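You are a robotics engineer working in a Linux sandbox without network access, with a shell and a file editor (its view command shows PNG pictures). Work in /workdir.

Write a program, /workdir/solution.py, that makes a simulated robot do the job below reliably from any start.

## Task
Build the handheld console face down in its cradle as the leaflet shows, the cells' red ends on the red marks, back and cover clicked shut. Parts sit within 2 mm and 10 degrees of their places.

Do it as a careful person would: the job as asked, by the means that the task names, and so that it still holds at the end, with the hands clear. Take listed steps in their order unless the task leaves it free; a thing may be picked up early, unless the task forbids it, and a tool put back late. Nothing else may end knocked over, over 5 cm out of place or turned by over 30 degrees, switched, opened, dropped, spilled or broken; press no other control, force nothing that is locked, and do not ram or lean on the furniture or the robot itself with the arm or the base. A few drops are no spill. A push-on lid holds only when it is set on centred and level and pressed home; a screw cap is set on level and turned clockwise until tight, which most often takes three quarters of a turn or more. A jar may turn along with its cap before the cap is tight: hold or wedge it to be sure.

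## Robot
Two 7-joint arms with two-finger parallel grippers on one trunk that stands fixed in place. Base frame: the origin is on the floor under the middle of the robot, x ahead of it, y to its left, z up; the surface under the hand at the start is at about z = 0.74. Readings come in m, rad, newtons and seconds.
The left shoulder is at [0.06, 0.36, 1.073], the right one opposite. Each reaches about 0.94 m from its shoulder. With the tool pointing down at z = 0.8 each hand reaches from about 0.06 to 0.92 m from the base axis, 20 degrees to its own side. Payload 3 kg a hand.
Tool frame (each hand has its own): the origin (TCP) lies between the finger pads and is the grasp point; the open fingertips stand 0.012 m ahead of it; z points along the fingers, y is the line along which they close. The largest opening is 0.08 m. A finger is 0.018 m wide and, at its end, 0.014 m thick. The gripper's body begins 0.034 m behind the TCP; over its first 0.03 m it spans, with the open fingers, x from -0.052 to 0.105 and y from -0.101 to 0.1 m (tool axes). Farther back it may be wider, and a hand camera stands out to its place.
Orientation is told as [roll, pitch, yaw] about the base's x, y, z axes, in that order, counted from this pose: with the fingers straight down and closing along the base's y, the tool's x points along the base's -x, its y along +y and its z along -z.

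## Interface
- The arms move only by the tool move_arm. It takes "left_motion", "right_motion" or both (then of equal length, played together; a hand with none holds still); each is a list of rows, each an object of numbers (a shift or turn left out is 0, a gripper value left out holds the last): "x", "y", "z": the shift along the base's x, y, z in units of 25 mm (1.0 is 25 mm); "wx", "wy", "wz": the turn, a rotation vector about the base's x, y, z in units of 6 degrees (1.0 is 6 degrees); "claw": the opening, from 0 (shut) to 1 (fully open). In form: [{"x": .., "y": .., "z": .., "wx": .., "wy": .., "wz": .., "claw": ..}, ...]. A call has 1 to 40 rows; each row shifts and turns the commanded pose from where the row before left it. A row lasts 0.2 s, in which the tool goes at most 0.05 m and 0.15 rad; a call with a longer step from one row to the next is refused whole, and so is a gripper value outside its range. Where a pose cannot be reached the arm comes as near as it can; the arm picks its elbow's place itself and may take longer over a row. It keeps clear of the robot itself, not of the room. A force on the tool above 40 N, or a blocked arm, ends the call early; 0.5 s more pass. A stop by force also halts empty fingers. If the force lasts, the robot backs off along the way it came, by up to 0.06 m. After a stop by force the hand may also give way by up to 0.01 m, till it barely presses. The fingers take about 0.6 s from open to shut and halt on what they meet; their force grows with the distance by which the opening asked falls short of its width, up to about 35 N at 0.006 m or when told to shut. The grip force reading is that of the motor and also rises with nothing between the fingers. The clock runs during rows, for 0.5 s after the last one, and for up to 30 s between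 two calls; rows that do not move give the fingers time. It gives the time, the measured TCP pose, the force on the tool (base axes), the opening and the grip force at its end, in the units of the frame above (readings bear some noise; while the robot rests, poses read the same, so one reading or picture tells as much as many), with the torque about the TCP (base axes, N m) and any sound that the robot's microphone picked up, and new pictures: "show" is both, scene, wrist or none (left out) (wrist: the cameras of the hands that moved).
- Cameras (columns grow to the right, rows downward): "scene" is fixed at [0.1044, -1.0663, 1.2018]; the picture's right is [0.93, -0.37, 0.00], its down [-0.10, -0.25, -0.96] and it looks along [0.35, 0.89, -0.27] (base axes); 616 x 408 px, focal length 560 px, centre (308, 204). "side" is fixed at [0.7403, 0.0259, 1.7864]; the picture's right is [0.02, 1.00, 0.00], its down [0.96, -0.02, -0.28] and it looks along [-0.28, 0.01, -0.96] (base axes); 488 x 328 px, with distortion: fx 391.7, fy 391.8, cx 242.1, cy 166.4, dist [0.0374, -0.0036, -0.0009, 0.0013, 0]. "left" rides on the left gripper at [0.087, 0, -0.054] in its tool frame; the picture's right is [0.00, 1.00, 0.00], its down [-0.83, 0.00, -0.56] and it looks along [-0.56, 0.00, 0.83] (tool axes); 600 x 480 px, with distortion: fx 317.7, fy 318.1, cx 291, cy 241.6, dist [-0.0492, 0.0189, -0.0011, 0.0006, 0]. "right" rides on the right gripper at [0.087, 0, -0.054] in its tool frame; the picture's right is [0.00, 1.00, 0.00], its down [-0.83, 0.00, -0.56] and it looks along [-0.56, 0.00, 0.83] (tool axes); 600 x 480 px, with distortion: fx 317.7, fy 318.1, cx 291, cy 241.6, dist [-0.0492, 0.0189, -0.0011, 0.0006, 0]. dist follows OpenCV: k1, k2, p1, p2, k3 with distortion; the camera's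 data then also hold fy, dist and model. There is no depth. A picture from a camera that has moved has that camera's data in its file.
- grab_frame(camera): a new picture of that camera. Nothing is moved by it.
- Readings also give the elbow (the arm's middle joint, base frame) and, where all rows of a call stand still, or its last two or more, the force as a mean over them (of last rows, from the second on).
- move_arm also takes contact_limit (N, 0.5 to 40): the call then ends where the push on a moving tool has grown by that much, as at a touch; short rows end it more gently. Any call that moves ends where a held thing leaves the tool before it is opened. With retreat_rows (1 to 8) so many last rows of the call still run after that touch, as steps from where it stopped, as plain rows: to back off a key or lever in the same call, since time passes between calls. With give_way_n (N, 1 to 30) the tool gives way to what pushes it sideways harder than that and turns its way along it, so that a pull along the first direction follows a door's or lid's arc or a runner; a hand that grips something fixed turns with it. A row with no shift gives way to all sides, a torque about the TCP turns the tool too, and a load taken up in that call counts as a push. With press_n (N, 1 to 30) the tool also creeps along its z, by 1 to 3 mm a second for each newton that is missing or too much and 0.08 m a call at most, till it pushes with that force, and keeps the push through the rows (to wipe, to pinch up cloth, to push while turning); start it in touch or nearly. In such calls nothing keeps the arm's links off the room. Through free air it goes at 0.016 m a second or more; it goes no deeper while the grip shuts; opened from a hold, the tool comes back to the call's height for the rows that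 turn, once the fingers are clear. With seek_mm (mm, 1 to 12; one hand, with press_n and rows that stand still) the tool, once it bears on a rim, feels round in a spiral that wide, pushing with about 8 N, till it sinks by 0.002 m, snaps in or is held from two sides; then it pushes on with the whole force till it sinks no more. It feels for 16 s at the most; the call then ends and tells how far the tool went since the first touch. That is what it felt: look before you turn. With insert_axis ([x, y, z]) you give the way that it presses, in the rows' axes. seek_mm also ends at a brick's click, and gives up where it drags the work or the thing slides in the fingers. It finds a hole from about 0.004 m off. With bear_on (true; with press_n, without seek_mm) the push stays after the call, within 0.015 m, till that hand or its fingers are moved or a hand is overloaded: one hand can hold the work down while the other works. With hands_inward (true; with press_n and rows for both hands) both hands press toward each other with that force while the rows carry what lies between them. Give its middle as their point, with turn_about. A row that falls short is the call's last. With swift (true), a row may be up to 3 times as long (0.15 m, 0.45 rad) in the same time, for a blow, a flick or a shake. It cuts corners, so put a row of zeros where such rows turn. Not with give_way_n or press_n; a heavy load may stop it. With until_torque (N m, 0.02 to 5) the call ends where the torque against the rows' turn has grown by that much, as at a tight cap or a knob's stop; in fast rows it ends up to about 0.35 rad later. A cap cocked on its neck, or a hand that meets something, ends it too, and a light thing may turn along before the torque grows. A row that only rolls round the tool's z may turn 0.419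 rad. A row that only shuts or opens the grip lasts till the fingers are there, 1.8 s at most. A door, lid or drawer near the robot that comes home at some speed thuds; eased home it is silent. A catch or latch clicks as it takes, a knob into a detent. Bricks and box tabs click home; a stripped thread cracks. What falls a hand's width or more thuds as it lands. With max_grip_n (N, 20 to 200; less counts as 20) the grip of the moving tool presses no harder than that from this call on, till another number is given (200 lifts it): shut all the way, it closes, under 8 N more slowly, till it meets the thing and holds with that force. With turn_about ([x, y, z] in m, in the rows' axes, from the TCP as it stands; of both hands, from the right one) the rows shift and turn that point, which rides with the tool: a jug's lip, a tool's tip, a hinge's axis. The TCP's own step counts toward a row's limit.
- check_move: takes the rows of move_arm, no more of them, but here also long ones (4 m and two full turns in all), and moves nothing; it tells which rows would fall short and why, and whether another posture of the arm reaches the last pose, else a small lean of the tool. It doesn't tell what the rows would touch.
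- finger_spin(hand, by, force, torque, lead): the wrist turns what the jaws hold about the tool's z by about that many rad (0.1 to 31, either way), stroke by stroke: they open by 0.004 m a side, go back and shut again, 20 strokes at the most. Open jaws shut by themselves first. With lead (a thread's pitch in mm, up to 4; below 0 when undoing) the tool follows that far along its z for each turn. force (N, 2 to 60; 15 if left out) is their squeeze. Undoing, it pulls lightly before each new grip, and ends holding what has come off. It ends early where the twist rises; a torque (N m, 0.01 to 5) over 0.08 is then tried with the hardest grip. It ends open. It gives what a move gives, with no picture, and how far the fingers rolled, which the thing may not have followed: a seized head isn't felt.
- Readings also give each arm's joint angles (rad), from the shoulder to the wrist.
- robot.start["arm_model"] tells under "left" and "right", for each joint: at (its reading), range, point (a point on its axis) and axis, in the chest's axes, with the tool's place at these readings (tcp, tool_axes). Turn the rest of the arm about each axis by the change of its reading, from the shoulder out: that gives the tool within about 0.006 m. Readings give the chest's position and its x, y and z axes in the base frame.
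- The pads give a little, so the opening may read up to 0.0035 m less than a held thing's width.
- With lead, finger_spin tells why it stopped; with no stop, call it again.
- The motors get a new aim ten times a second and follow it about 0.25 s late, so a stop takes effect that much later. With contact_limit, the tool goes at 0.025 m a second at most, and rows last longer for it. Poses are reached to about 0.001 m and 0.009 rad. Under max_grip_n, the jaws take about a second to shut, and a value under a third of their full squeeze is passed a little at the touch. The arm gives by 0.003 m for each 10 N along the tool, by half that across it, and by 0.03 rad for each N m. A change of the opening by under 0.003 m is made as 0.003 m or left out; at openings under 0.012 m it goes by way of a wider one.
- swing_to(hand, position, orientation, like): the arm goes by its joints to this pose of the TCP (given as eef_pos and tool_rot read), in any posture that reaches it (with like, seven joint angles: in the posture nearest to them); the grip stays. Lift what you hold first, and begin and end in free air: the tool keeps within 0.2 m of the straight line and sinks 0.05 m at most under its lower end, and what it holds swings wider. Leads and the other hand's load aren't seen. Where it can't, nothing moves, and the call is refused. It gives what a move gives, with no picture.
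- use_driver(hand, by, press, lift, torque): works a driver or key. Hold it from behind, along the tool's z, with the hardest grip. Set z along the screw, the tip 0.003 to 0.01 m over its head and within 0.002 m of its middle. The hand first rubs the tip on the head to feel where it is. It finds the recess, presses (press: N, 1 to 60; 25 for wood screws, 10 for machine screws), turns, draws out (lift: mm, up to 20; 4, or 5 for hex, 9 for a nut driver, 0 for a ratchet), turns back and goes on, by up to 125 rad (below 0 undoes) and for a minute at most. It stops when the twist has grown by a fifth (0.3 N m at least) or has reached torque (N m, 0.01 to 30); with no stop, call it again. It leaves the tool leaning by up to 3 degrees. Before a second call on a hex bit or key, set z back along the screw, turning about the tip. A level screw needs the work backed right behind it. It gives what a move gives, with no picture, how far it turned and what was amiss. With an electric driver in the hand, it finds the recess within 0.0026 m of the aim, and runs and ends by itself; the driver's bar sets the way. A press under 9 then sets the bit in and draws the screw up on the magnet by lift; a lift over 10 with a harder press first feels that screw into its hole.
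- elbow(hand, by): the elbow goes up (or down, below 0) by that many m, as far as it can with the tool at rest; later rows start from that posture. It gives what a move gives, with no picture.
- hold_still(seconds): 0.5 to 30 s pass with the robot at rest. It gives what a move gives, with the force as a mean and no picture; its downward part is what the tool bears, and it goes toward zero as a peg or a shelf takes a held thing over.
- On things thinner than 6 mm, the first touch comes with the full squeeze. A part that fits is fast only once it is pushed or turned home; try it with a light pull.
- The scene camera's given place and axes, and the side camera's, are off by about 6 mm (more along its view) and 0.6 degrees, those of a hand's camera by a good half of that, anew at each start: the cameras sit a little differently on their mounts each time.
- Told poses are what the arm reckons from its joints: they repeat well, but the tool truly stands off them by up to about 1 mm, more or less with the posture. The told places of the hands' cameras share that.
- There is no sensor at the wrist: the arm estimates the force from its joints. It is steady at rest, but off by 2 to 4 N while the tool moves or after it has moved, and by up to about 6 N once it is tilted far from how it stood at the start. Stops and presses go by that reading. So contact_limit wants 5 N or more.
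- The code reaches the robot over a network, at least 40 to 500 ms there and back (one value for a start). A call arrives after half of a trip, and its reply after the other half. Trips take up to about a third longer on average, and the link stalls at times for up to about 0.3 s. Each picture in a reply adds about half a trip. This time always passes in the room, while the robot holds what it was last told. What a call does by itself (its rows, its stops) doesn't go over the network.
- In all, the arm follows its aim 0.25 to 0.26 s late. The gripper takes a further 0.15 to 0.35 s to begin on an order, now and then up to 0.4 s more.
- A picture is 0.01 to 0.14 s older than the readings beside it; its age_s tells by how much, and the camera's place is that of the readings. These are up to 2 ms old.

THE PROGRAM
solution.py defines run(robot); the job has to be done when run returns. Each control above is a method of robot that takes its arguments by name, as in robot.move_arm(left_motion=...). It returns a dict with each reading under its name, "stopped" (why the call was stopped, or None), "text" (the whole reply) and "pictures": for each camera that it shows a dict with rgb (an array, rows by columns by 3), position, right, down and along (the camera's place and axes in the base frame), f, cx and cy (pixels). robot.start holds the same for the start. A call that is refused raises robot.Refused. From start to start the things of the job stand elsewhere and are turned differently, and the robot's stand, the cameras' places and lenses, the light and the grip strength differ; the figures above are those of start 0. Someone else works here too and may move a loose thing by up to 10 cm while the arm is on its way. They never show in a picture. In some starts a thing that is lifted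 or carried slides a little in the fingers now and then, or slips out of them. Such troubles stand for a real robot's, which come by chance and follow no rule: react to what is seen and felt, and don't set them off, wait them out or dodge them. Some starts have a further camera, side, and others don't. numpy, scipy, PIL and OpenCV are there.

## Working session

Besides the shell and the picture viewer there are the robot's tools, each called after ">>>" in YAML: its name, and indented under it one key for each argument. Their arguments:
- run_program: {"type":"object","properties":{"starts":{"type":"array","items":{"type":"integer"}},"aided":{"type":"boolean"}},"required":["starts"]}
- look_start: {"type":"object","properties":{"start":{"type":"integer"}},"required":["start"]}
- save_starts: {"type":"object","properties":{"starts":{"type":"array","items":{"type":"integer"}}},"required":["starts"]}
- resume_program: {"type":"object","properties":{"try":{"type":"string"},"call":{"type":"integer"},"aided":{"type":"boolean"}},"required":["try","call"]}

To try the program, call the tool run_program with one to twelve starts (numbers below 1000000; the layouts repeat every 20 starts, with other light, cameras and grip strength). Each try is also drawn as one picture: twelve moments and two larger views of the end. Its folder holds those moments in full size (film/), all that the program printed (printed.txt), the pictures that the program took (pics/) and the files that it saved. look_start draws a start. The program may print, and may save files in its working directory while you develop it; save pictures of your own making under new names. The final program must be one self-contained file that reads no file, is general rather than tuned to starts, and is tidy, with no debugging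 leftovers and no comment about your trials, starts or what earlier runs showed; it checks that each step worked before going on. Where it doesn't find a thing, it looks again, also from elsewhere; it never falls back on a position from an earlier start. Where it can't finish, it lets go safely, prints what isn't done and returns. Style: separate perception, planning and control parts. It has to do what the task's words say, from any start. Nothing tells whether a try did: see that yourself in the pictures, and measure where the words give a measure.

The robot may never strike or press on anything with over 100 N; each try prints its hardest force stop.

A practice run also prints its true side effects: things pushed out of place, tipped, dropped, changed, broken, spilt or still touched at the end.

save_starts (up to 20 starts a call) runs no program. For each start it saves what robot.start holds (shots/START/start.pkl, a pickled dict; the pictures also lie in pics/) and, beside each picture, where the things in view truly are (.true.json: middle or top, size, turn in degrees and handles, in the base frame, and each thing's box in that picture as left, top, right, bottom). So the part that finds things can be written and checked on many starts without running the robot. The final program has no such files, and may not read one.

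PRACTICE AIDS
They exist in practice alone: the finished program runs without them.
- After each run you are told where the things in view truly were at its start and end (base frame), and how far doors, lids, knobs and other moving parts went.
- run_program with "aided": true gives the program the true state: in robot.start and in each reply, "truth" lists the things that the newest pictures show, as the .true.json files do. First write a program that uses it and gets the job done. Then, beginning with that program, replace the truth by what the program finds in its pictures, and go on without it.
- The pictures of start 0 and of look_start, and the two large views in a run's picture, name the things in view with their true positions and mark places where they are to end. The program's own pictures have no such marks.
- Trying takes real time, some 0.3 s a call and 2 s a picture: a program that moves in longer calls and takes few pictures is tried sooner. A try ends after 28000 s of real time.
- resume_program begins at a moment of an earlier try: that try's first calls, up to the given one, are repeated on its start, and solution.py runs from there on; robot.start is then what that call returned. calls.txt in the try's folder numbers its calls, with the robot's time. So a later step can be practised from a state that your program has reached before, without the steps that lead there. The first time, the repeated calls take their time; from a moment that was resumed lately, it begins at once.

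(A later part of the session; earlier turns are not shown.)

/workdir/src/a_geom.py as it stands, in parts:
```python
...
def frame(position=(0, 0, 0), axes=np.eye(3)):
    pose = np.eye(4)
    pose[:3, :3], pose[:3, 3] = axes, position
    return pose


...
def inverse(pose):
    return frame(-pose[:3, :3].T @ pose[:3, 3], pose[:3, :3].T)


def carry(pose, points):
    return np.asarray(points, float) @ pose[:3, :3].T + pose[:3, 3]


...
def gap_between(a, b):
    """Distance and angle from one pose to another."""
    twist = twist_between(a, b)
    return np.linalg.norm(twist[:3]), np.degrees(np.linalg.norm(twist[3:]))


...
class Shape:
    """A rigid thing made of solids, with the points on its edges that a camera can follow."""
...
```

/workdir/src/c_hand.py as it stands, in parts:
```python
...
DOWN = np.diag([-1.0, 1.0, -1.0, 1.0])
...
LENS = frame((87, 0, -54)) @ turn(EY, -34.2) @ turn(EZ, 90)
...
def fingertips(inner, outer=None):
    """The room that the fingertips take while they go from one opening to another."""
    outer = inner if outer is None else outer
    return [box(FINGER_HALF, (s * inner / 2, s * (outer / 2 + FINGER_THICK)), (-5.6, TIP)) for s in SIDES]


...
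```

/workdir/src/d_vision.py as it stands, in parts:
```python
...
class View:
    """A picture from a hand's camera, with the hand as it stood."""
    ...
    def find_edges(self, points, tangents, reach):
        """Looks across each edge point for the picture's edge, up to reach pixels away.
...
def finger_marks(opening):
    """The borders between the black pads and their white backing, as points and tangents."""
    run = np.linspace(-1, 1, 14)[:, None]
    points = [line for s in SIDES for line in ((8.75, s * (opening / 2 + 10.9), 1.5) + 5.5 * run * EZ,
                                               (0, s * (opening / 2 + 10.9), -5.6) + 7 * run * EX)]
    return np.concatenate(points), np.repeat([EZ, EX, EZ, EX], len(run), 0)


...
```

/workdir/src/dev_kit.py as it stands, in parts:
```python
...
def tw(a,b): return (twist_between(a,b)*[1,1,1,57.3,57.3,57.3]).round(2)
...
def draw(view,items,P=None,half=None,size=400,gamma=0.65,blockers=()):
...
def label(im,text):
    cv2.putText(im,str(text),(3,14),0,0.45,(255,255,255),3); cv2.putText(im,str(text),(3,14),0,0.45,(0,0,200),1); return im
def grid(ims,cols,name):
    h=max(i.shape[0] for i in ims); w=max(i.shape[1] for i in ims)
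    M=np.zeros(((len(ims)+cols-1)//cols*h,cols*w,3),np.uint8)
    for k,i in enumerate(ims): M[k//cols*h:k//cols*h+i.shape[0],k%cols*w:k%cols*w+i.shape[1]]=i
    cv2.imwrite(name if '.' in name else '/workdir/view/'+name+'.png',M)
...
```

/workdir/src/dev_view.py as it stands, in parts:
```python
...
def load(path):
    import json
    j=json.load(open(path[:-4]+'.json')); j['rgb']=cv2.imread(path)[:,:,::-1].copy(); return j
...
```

View /workdir/runs/010_start5/snap.png

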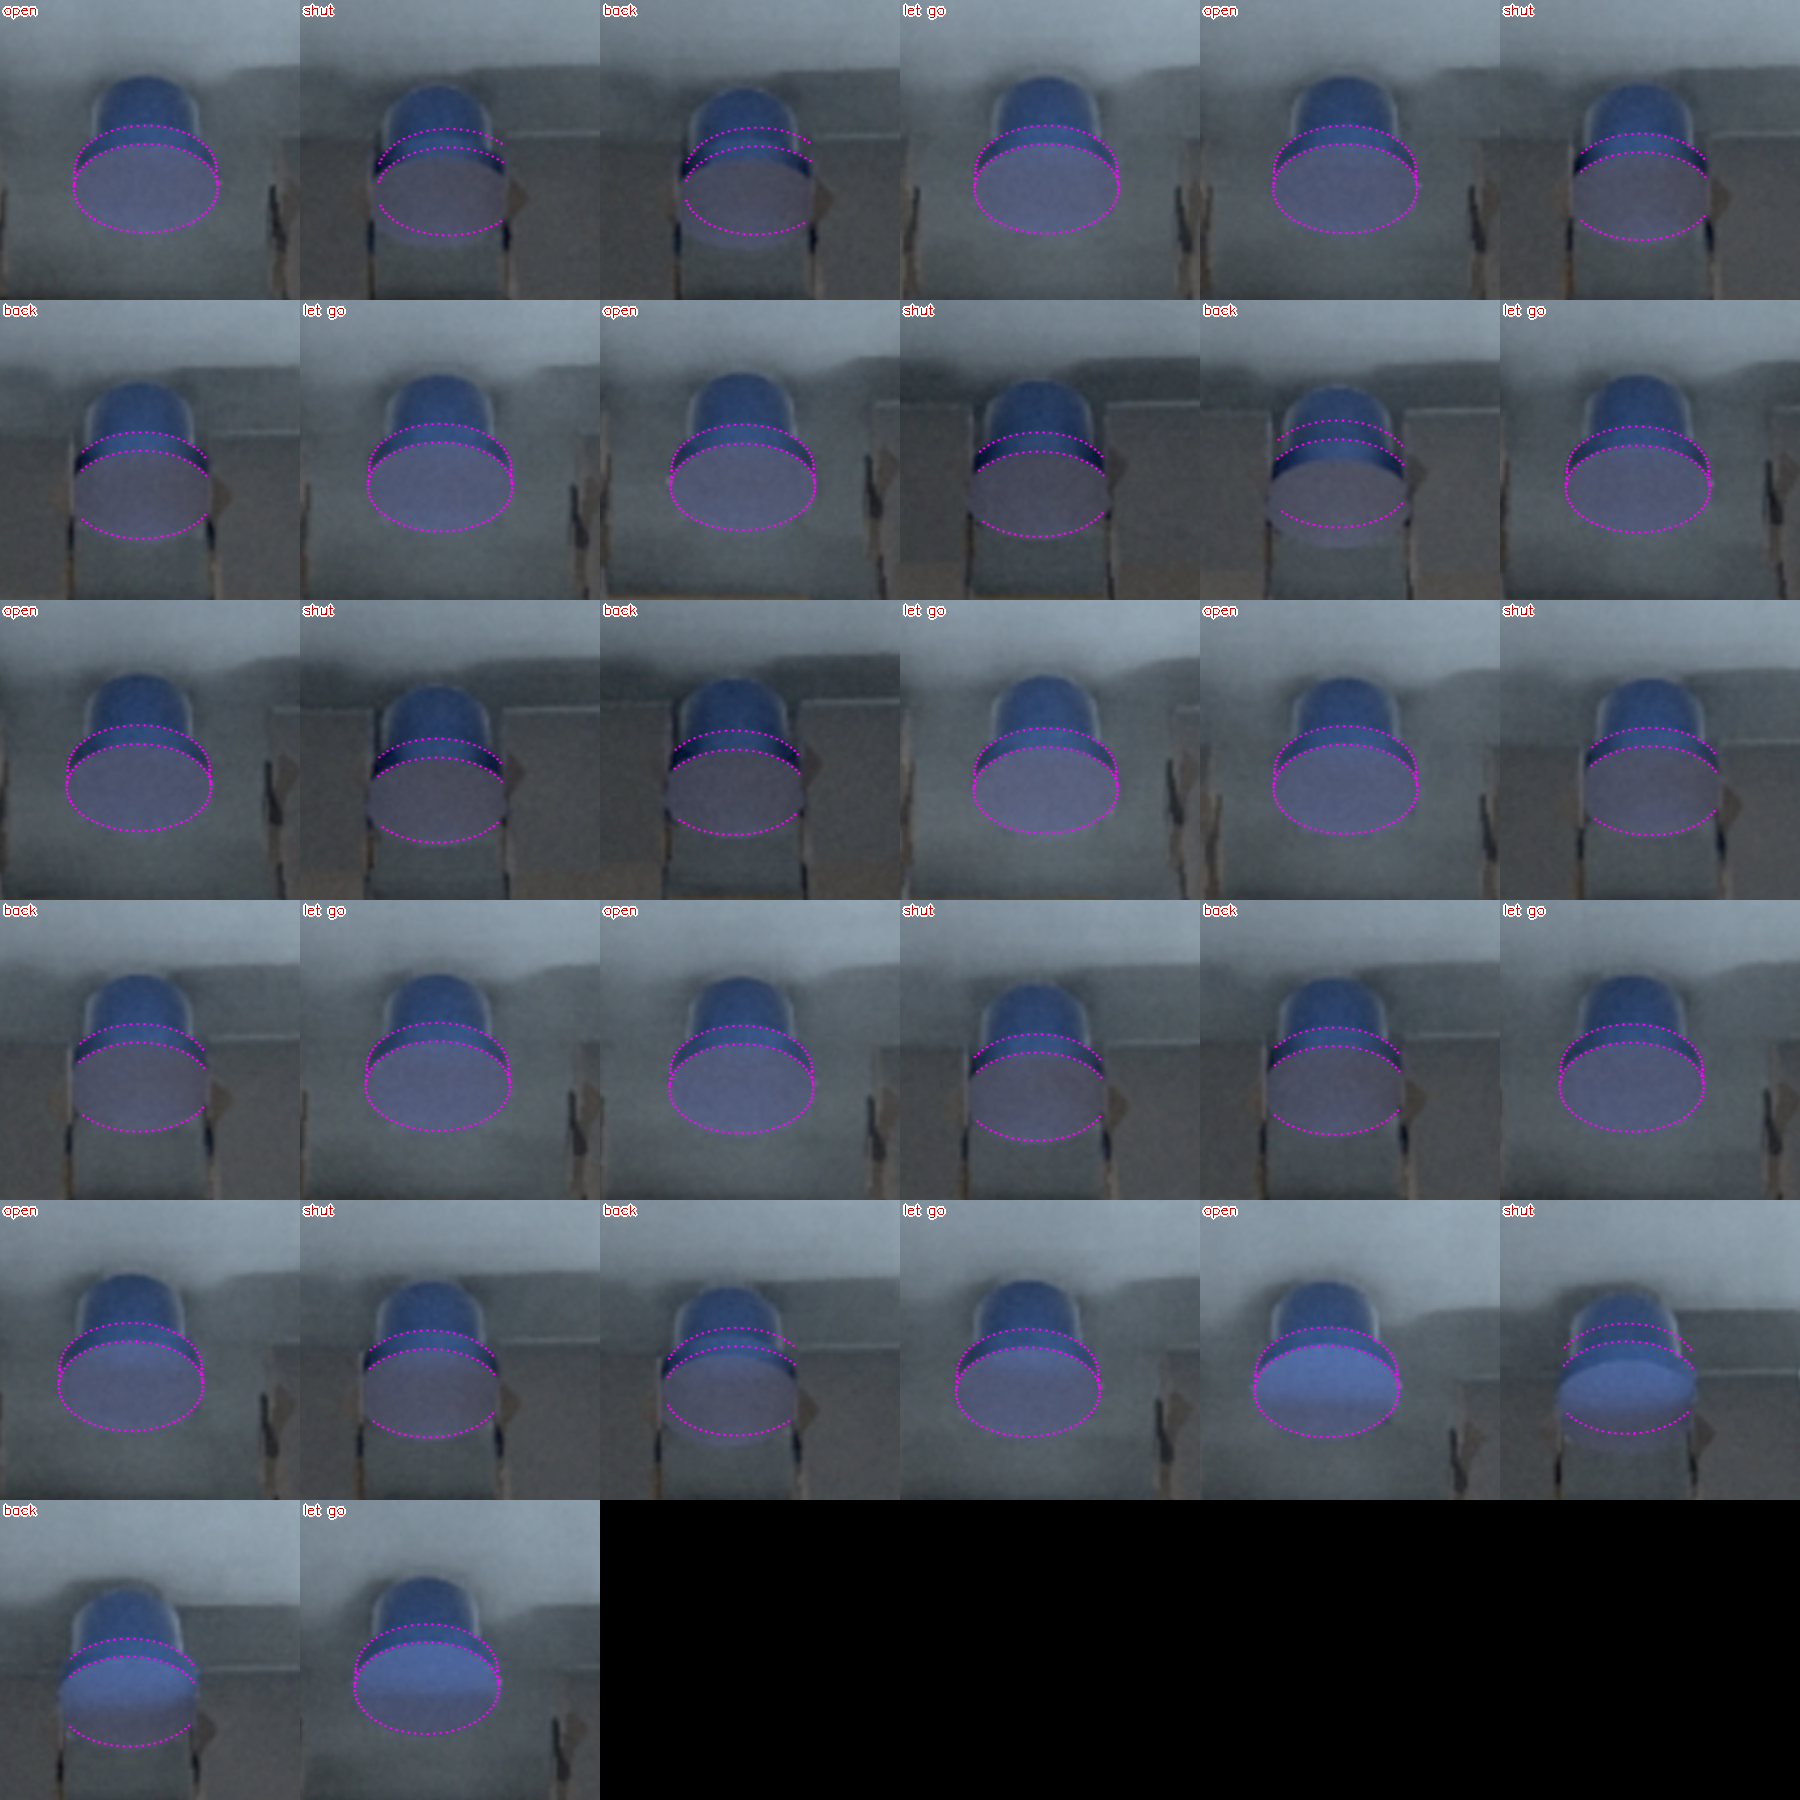

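```bash
cd /workdir && cat > /tmp/a.py <<'E'
import sys,pickle; sys.path.insert(0,'/workdir/src')
from dev_kit import *
log=pickle.load(open('runs/010_start5/log.pkl','rb'))
pic=pickle.load(open('shots/5/start.pkl','rb'))['pictures']['right']
ims=[]
for i in (12,13,16,17):
    tag,rgb,hand,op,mount=log[i]; v=View({**pic,'rgb':rgb},hand,op,mount)
    ims.append(label(draw(v,[],None,None,600,0.5),tag))
for i in (12,13,16,17):
    tag,rgb,hand,op,mount=log[i]; v=View({**pic,'rgb':rgb},hand,op,mount)
    ims.append(label(draw(v,[(Shape(fingertips(op)),hand)] if 0 else [],carry(hand,(0,0,8)),30,600,0.5),tag))
grid([ims[0],ims[1],ims[4],ims[5]],2,'a')
for i in range(0,24):
    tag,rgb,hand,op,mount=log[i]; v=View({**pic,'rgb':rgb},hand,op,mount)
    p,t=finger_marks(op); off,w,g=v.find_edges(carry(hand,p),t@hand[:3,:3].T,5)
    print(tag,op,np.median(off.reshape(4,-1),1), rgb[200:330,280:300].mean((0,1)))
E
python3 /tmp/a.py
```

```text
open 24.2 [ 3.88  0.46 -4.9   0.52] [ 86.32 102.6  116.05]
shut 11.799999999999999 [ 4.41  0.25 -0.61  0.23] [ 81.84  97.3  109.82]
back 11.799999999999999 [ 4.41  0.15 -0.42  0.32] [ 80.02  95.2  107.55]
let go 23.8 [ 4.1   0.43 -0.64 -0.19] [ 89.75 106.61 120.66]
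open 23.8 [ 4.06 -0.2   0.3   0.56] [ 81.8   97.38 110.24]
shut 12.0 [ 4.24  0.07 -0.12  0.16] [ 85.6  101.69 114.83]
back 12.0 [ 4.23  0.29 -0.34  0.22] [ 85.58 101.73 114.88]
let go 24.0 [ 4.    0.45 -0.99 -1.16] [ 85.6  101.71 115.11]
open 24.0 [ 4.12 -0.11  0.02  0.72] [ 88.27 104.69 117.85]
shut 12.0 [ 4.1  -0.52 -0.45 -0.74] [ 78.82  93.76 105.63]
back 12.0 [ 4.06 -0.42  0.39 -0.5 ] [ 91.04 107.9  121.33]
let go 24.0 [ 3.94 -0.39 -0.23  0.4 ] [ 84.89 100.73 113.46]
open 24.0 [ 3.94  0.47 -1.    0.24] [ 81.54  96.87 109.13]
shut 11.799999999999999 [ 4.42 -0.2  -0.31  0.55] [ 81.06  96.33 108.44]
back 11.799999999999999 [4.44 0.12 0.34 0.09] [ 78.29  93.09 104.93]
let go 23.8 [ 4.07 -0.81 -0.98 -0.2 ] [ 99.36 117.6  132.15]
open 23.8 [ 4.08  0.56 -0.51  0.14] [ 85.97 102.38 116.18]
shut 12.0 [4.24 0.48 0.63 0.28] [ 86.14 102.58 116.36]
back 12.0 [4.24 0.59 0.22 0.05] [ 89.01 105.81 120.03]
let go 24.0 [ 4.05 -0.79 -0.81  0.03] [ 86.48 102.83 116.7 ]
open 24.0 [ 4.04 -0.19 -0.11  0.14] [ 87.89 104.47 118.47]
shut 12.0 [ 4.21 -1.3  -0.4  -0.39] [ 86.53 102.79 116.39]
back 12.0 [ 4.24 -0.29 -0.58  0.09] [ 83.56  99.33 112.51]
let go 24.0 [ 4.04  0.89 -0.89  0.74] [ 81.93  97.5  110.55]
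```

View /workdir/view/a.png

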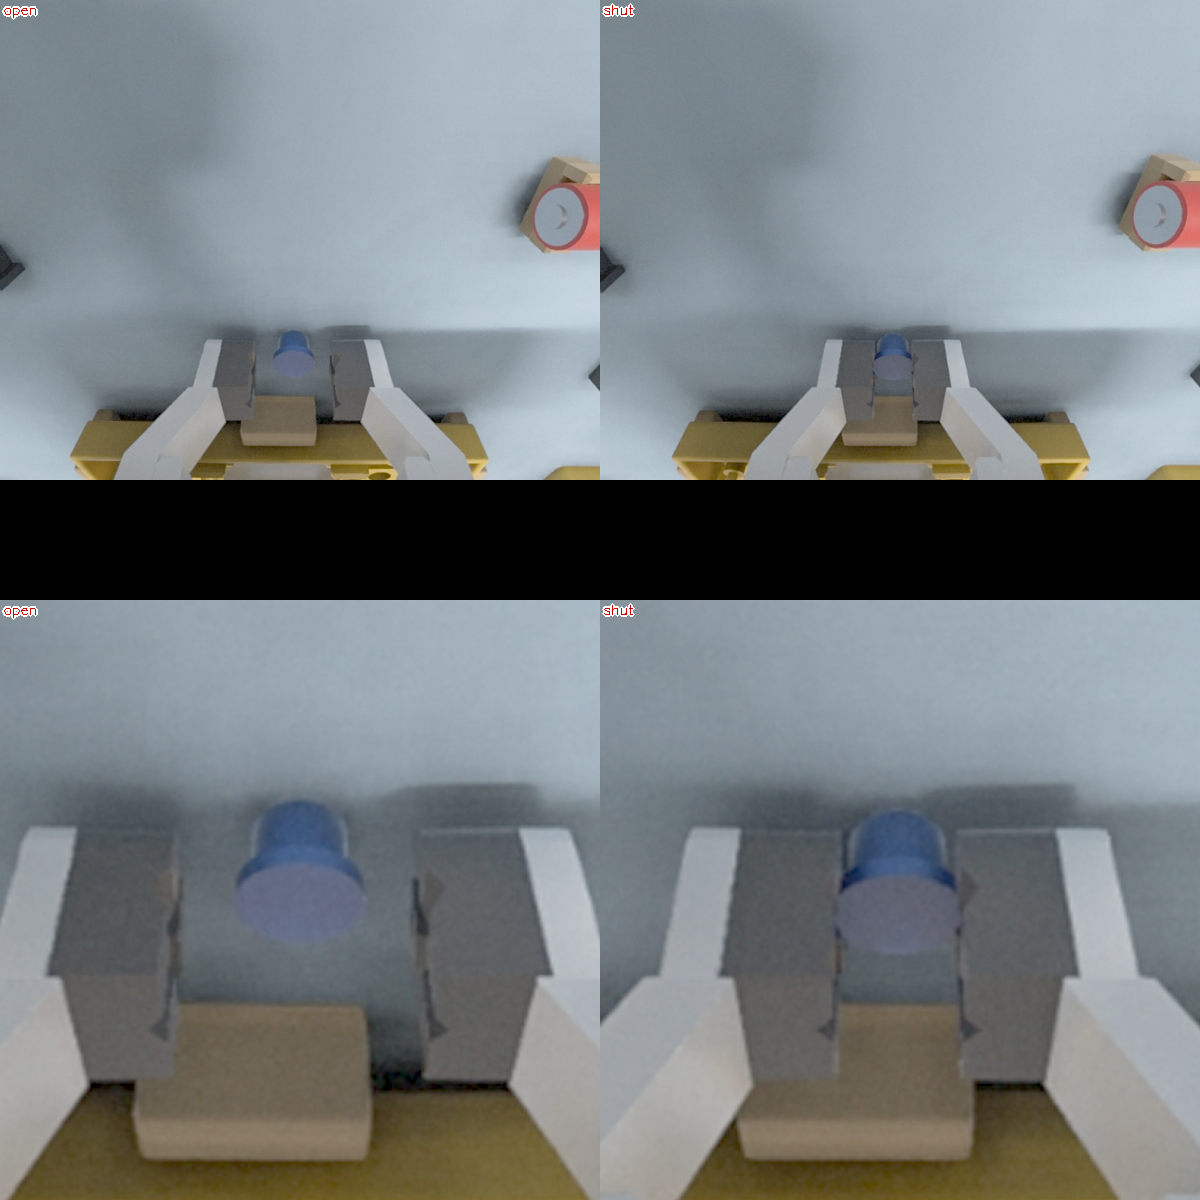

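```bash
cd /workdir && cat > /tmp/a.py <<'E'
import sys,pickle,json,glob,re; sys.path.insert(0,'/workdir/src')
from dev_kit import *
def told_place(p):
    return frame(1000*np.array(p['position']),Rotation.from_matrix(np.array([p['right'],p['down'],p['along']]).T).as_matrix())
rows=[]
for l in open('runs/004_start10/printed.txt'):
    m=re.search(r't ([\d.]+) (\[.*?\]) (\[.*?\])',l)
    if m: rows.append((float(m[1]),np.array(eval(m[2]))*1000,eval(m[3])))
for side in('right','left'):
  for f in sorted(glob.glob('runs/004_start10/pics/*_%s.json'%side))[1::2]:
    T=told_place(json.load(open(f))); H=T@inverse(LENS)
    P=lambda r:frame(r[1],Rotation.from_euler('xyz',r[2]).as_matrix())@DOWN
    r=min(rows,key=lambda r:gap_between(P(r),H)[0]+gap_between(P(r),H)[1])
    d=tw(P(r),H); print(f[-14:],r[1].round(),np.degrees(r[2]).round(),d,(d[3:]@H[:3,:3]))
E
python3 /tmp/a.py
```

```text
004_right.json [618.  91. 813.] [-0. 29.  0.] [ 1.   -0.32 -0.87  0.01 -0.04  0.03] [ 0.01 -0.04 -0.03]
006_right.json [593.  81. 823.] [  0.  -0. -60.] [ 0.74 -0.65 -0.75 -0.03 -0.06 -0.05] [-0.04 -0.06  0.05]
009_right.json [586. 102. 822.] [ 0. -0. 90.] [ 1.35 -0.16 -1.08  0.03  0.03  0.  ] [-0.03 -0.03  0.  ]
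012_right.json [492.  38. 797.] [ -0. -15.  -0.] [ 1.51 -0.27 -0.85  0.    0.01 -0.03] [0.01 0.01 0.03]
015_right.json [583. -28. 797.] [-0.  0.  0.] [ 1.31 -0.47 -1.   -0.   -0.03 -0.09] [-0.   -0.03  0.09]
018_right.json [518. -27. 796.] [  0. -15.  56.] [ 1.28 -0.19 -0.95 -0.    0.02 -0.07] [0.   0.01 0.07]
021_right.json [375. -64. 797.] [  0. -15.  -0.] [ 0.98 -0.26 -0.95 -0.05 -0.04 -0.08] [ 0.07 -0.04  0.06]
024_right.json [413. -67. 797.] [  0. -15. 170.] [ 0.54 -0.03 -0.92  0.02  0.   -0.07] [ 0.04 -0.    0.06]
028_right.json [581. -89. 796.] [ -0. -15.   0.] [ 1.29 -0.76 -0.95 -0.02 -0.04 -0.02] [ 0.02 -0.04  0.01]
031_right.json [ 641. -190.  797.] [ 0. -0.  0.] [ 1.52 -0.46 -1.11 -0.01 -0.01  0.02] [ 0.01 -0.01 -0.02]
034_right.json [ 572. -179.  796.] [  0. -15.  90.] [ 0.73 -0.12 -0.64  0.05  0.02  0.02] [-0.02 -0.05 -0.01]
037_right.json [666. -99. 796.] [  0. -15.   0.] [ 1.07 -0.54 -0.82  0.03  0.   -0.03] [-0.02 -0.    0.04]
040_right.json [ 544. -257.  797.] [-0. -0.  0.] [ 1.41 -0.49 -1.09  0.03  0.05  0.04] [-0.03  0.05 -0.04]
043_right.json [ 476. -256.  797.] [ -0. -15.  53.] [ 1.31  0.41 -0.67  0.03 -0.02 -0.02] [ 0.   -0.04  0.02]
046_right.json [ 624. -296.  788.] [ 0. -0. -0.] [ 1.39 -0.6  -1.24  0.05 -0.02 -0.04] [-0.05 -0.02  0.04]
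049_right.json [ 554. -296.  786.] [  0. -15.  -3.] [ 1.42 -0.37 -0.9  -0.03 -0.02 -0.04] [ 0.04 -0.02  0.03]
052_right.json [ 774. -278.  788.] [ 0.  0. -0.] [ 1.4  -0.36 -1.02  0.05 -0.07  0.  ] [-0.05 -0.07 -0.  ]
055_right.json [ 707. -285.  786.] [  0. -15.  90.] [ 0.99  0.13 -0.87  0.03 -0.09 -0.05] [ 0.1  -0.03  0.02]
/059_left.json [513. 176. 807.] [0. 0. 0.] [ 1.03  0.25 -0.95  0.01 -0.03  0.02] [-0.01 -0.03 -0.02]
/061_left.json [446. 179. 807.] [  0. -15. -90.] [ 0.41 -0.27 -1.06 -0.04 -0.02  0.07] [-0.04 -0.04 -0.06]
/066_left.json [504. 394. 806.] [ 0.  0. -0.] [ 0.83  0.27 -0.94 -0.01 -0.04 -0.02] [ 0.01 -0.04  0.02]
/068_left.json [438. 400. 807.] [ -0. -15. -97.] [ 0.61 -0.5  -1.06 -0.04  0.01 -0.04] [ 0.02 -0.04  0.04]
/071_left.json [519. 321. 821.] [ -0. -15.  -0.] [ 0.87 -0.01 -0.87  0.01 -0.03 -0.07] [ 0.01 -0.03  0.07]
/074_left.json [714. 321. 806.] [0. 0. 0.] [ 0.9  -0.16 -1.16  0.   -0.01  0.04] [ 0.   -0.01 -0.04]
/076_left.json [647. 317. 806.] [  1. -15. -90.] [ 0.6  -0.27 -0.66  0.02  0.01 -0.04] [0.02 0.02 0.04]
/083_left.json [501.  20. 931.] [ -0. -50. -90.] [ 0.68 -0.61 -0.64 -0.05 -0.03  0.02] [-0.03 -0.05  0.01]
/088_left.json [500.  20. 930.] [  0. -50. -90.] [ 0.5  -0.56 -0.57 -0.04 -0.05  0.04] [-0.06 -0.04  0.01]
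/093_left.json [500.  20. 930.] [ -0. -50. -90.] [ 0.53 -0.73 -0.49 -0.02 -0.02  0.01] [-0.02 -0.02  0.01]
```

```bash
cd /workdir; ls -la . src exp tools runs; wc -l src/*.py exp/*.py
```

```text
.:
total 92
drwxr-xr-x 11 agent agent  4096 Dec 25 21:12 .
drwxr-xr-x 22 root  root   4096 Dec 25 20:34 ..
drwxr-xr-x  2 agent agent  4096 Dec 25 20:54 data
drwxr-xr-x  2 agent agent  4096 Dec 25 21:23 exp
drwxr-xr-x  2 agent agent  4096 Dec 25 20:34 pics
drwxr-xr-x 11 agent agent  4096 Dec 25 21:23 runs
drwxr-xr-x 22 agent agent  4096 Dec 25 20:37 shots
-rw-r--r--  1 agent agent 41389 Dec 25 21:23 solution.py
drwxr-xr-x  2 agent agent  4096 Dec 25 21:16 src
drwxr-xr-x  3 agent agent  4096 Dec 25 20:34 start0
drwxr-xr-x  2 agent agent  4096 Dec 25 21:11 tools
drwxr-xr-x  2 agent agent  4096 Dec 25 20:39 view

exp:
total 32
drwxr-xr-x  2 agent agent 4096 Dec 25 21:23 .
drwxr-xr-x 11 agent agent 4096 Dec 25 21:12 ..
-rw-r--r--  1 agent agent 7168 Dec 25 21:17 common.py
-rw-r--r--  1 agent agent  985 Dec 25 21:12 e1.py
-rw-r--r--  1 agent agent 1150 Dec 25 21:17 e2.py
-rw-r--r--  1 agent agent 1567 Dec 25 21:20 e3.py
-rw-r--r--  1 agent agent 1448 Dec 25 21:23 e4.py

runs:
total 44
drwxr-xr-x 11 agent agent 4096 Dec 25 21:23 .
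drwxr-xr-x 11 agent agent 4096 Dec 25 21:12 ..
drwxr-xr-x  4 agent agent 4096 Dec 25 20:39 002_start0
drwxr-xr-x  4 agent agent 4096 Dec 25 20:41 003_start10
drwxr-xr-x  4 agent agent 4096 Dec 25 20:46 004_start10
drwxr-xr-x  4 agent agent 4096 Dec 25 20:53 005_start10
drwxr-xr-x  4 agent agent 4096 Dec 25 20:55 006_start10
drwxr-xr-x  4 agent agent 4096 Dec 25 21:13 007_start10
drwxr-xr-x  4 agent agent 4096 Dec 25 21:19 008_start5
drwxr-xr-x  4 agent agent 4096 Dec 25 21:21 009_start5
drwxr-xr-x  4 agent agent 4096 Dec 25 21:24 010_start5

src:
total 60
drwxr-xr-x  2 agent agent 4096 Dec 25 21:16 .
drwxr-xr-x 11 agent agent 4096 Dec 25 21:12 ..
-rw-r--r--  1 agent agent 8136 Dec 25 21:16 a_geom.py
-rw-r--r--  1 agent agent 6209 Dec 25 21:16 b_models.py
-rw-r--r--  1 agent agent 1177 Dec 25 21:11 c_hand.py
-rw-r--r--  1 agent agent 7740 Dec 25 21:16 d_vision.py
-rw-r--r--  1 agent agent 1958 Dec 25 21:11 dev_kit.py
-rw-r--r--  1 agent agent 7745 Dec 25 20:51 dev_view.py
-rw-r--r--  1 agent agent 3563 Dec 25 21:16 f_plan.py
-rw-r--r--  1 agent agent 4112 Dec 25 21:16 g_control.py

tools:
total 60
drwxr-xr-x  2 agent agent 4096 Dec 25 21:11 .
drwxr-xr-x 11 agent agent 4096 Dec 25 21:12 ..
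-rw-r--r--  1 agent agent  858 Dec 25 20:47 ba0.py
-rw-r--r--  1 agent agent  536 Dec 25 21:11 build.py
-rw-r--r--  1 agent agent 1951 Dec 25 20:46 cam.py
-rw-r--r--  1 agent agent 1708 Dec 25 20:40 ex_head.py
-rw-r--r--  1 agent agent 1621 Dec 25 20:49 m1.py
-rw-r--r--  1 agent agent 2994 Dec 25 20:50 m2.py
-rw-r--r--  1 agent agent 3216 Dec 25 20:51 m3.py
-rw-r--r--  1 agent agent  519 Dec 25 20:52 m4.py
-rw-r--r--  1 agent agent 3134 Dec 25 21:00 m5.py
-rw-r--r--  1 agent agent  974 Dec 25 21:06 m6.py
-rw-r--r--  1 agent agent  819 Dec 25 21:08 m7.py
-rw-r--r--  1 agent agent  801 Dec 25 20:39 mont.py
-rw-r--r--  1 agent agent 1010 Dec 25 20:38 starts.py
  195 src/a_geom.py
  105 src/b_models.py
   27 src/c_hand.py
  145 src/d_vision.py
   27 src/dev_kit.py
  134 src/dev_view.py
   78 src/f_plan.py
   94 src/g_control.py
  116 exp/common.py
   21 exp/e1.py
   18 exp/e2.py
   25 exp/e3.py
   22 exp/e4.py
 1007 total
```

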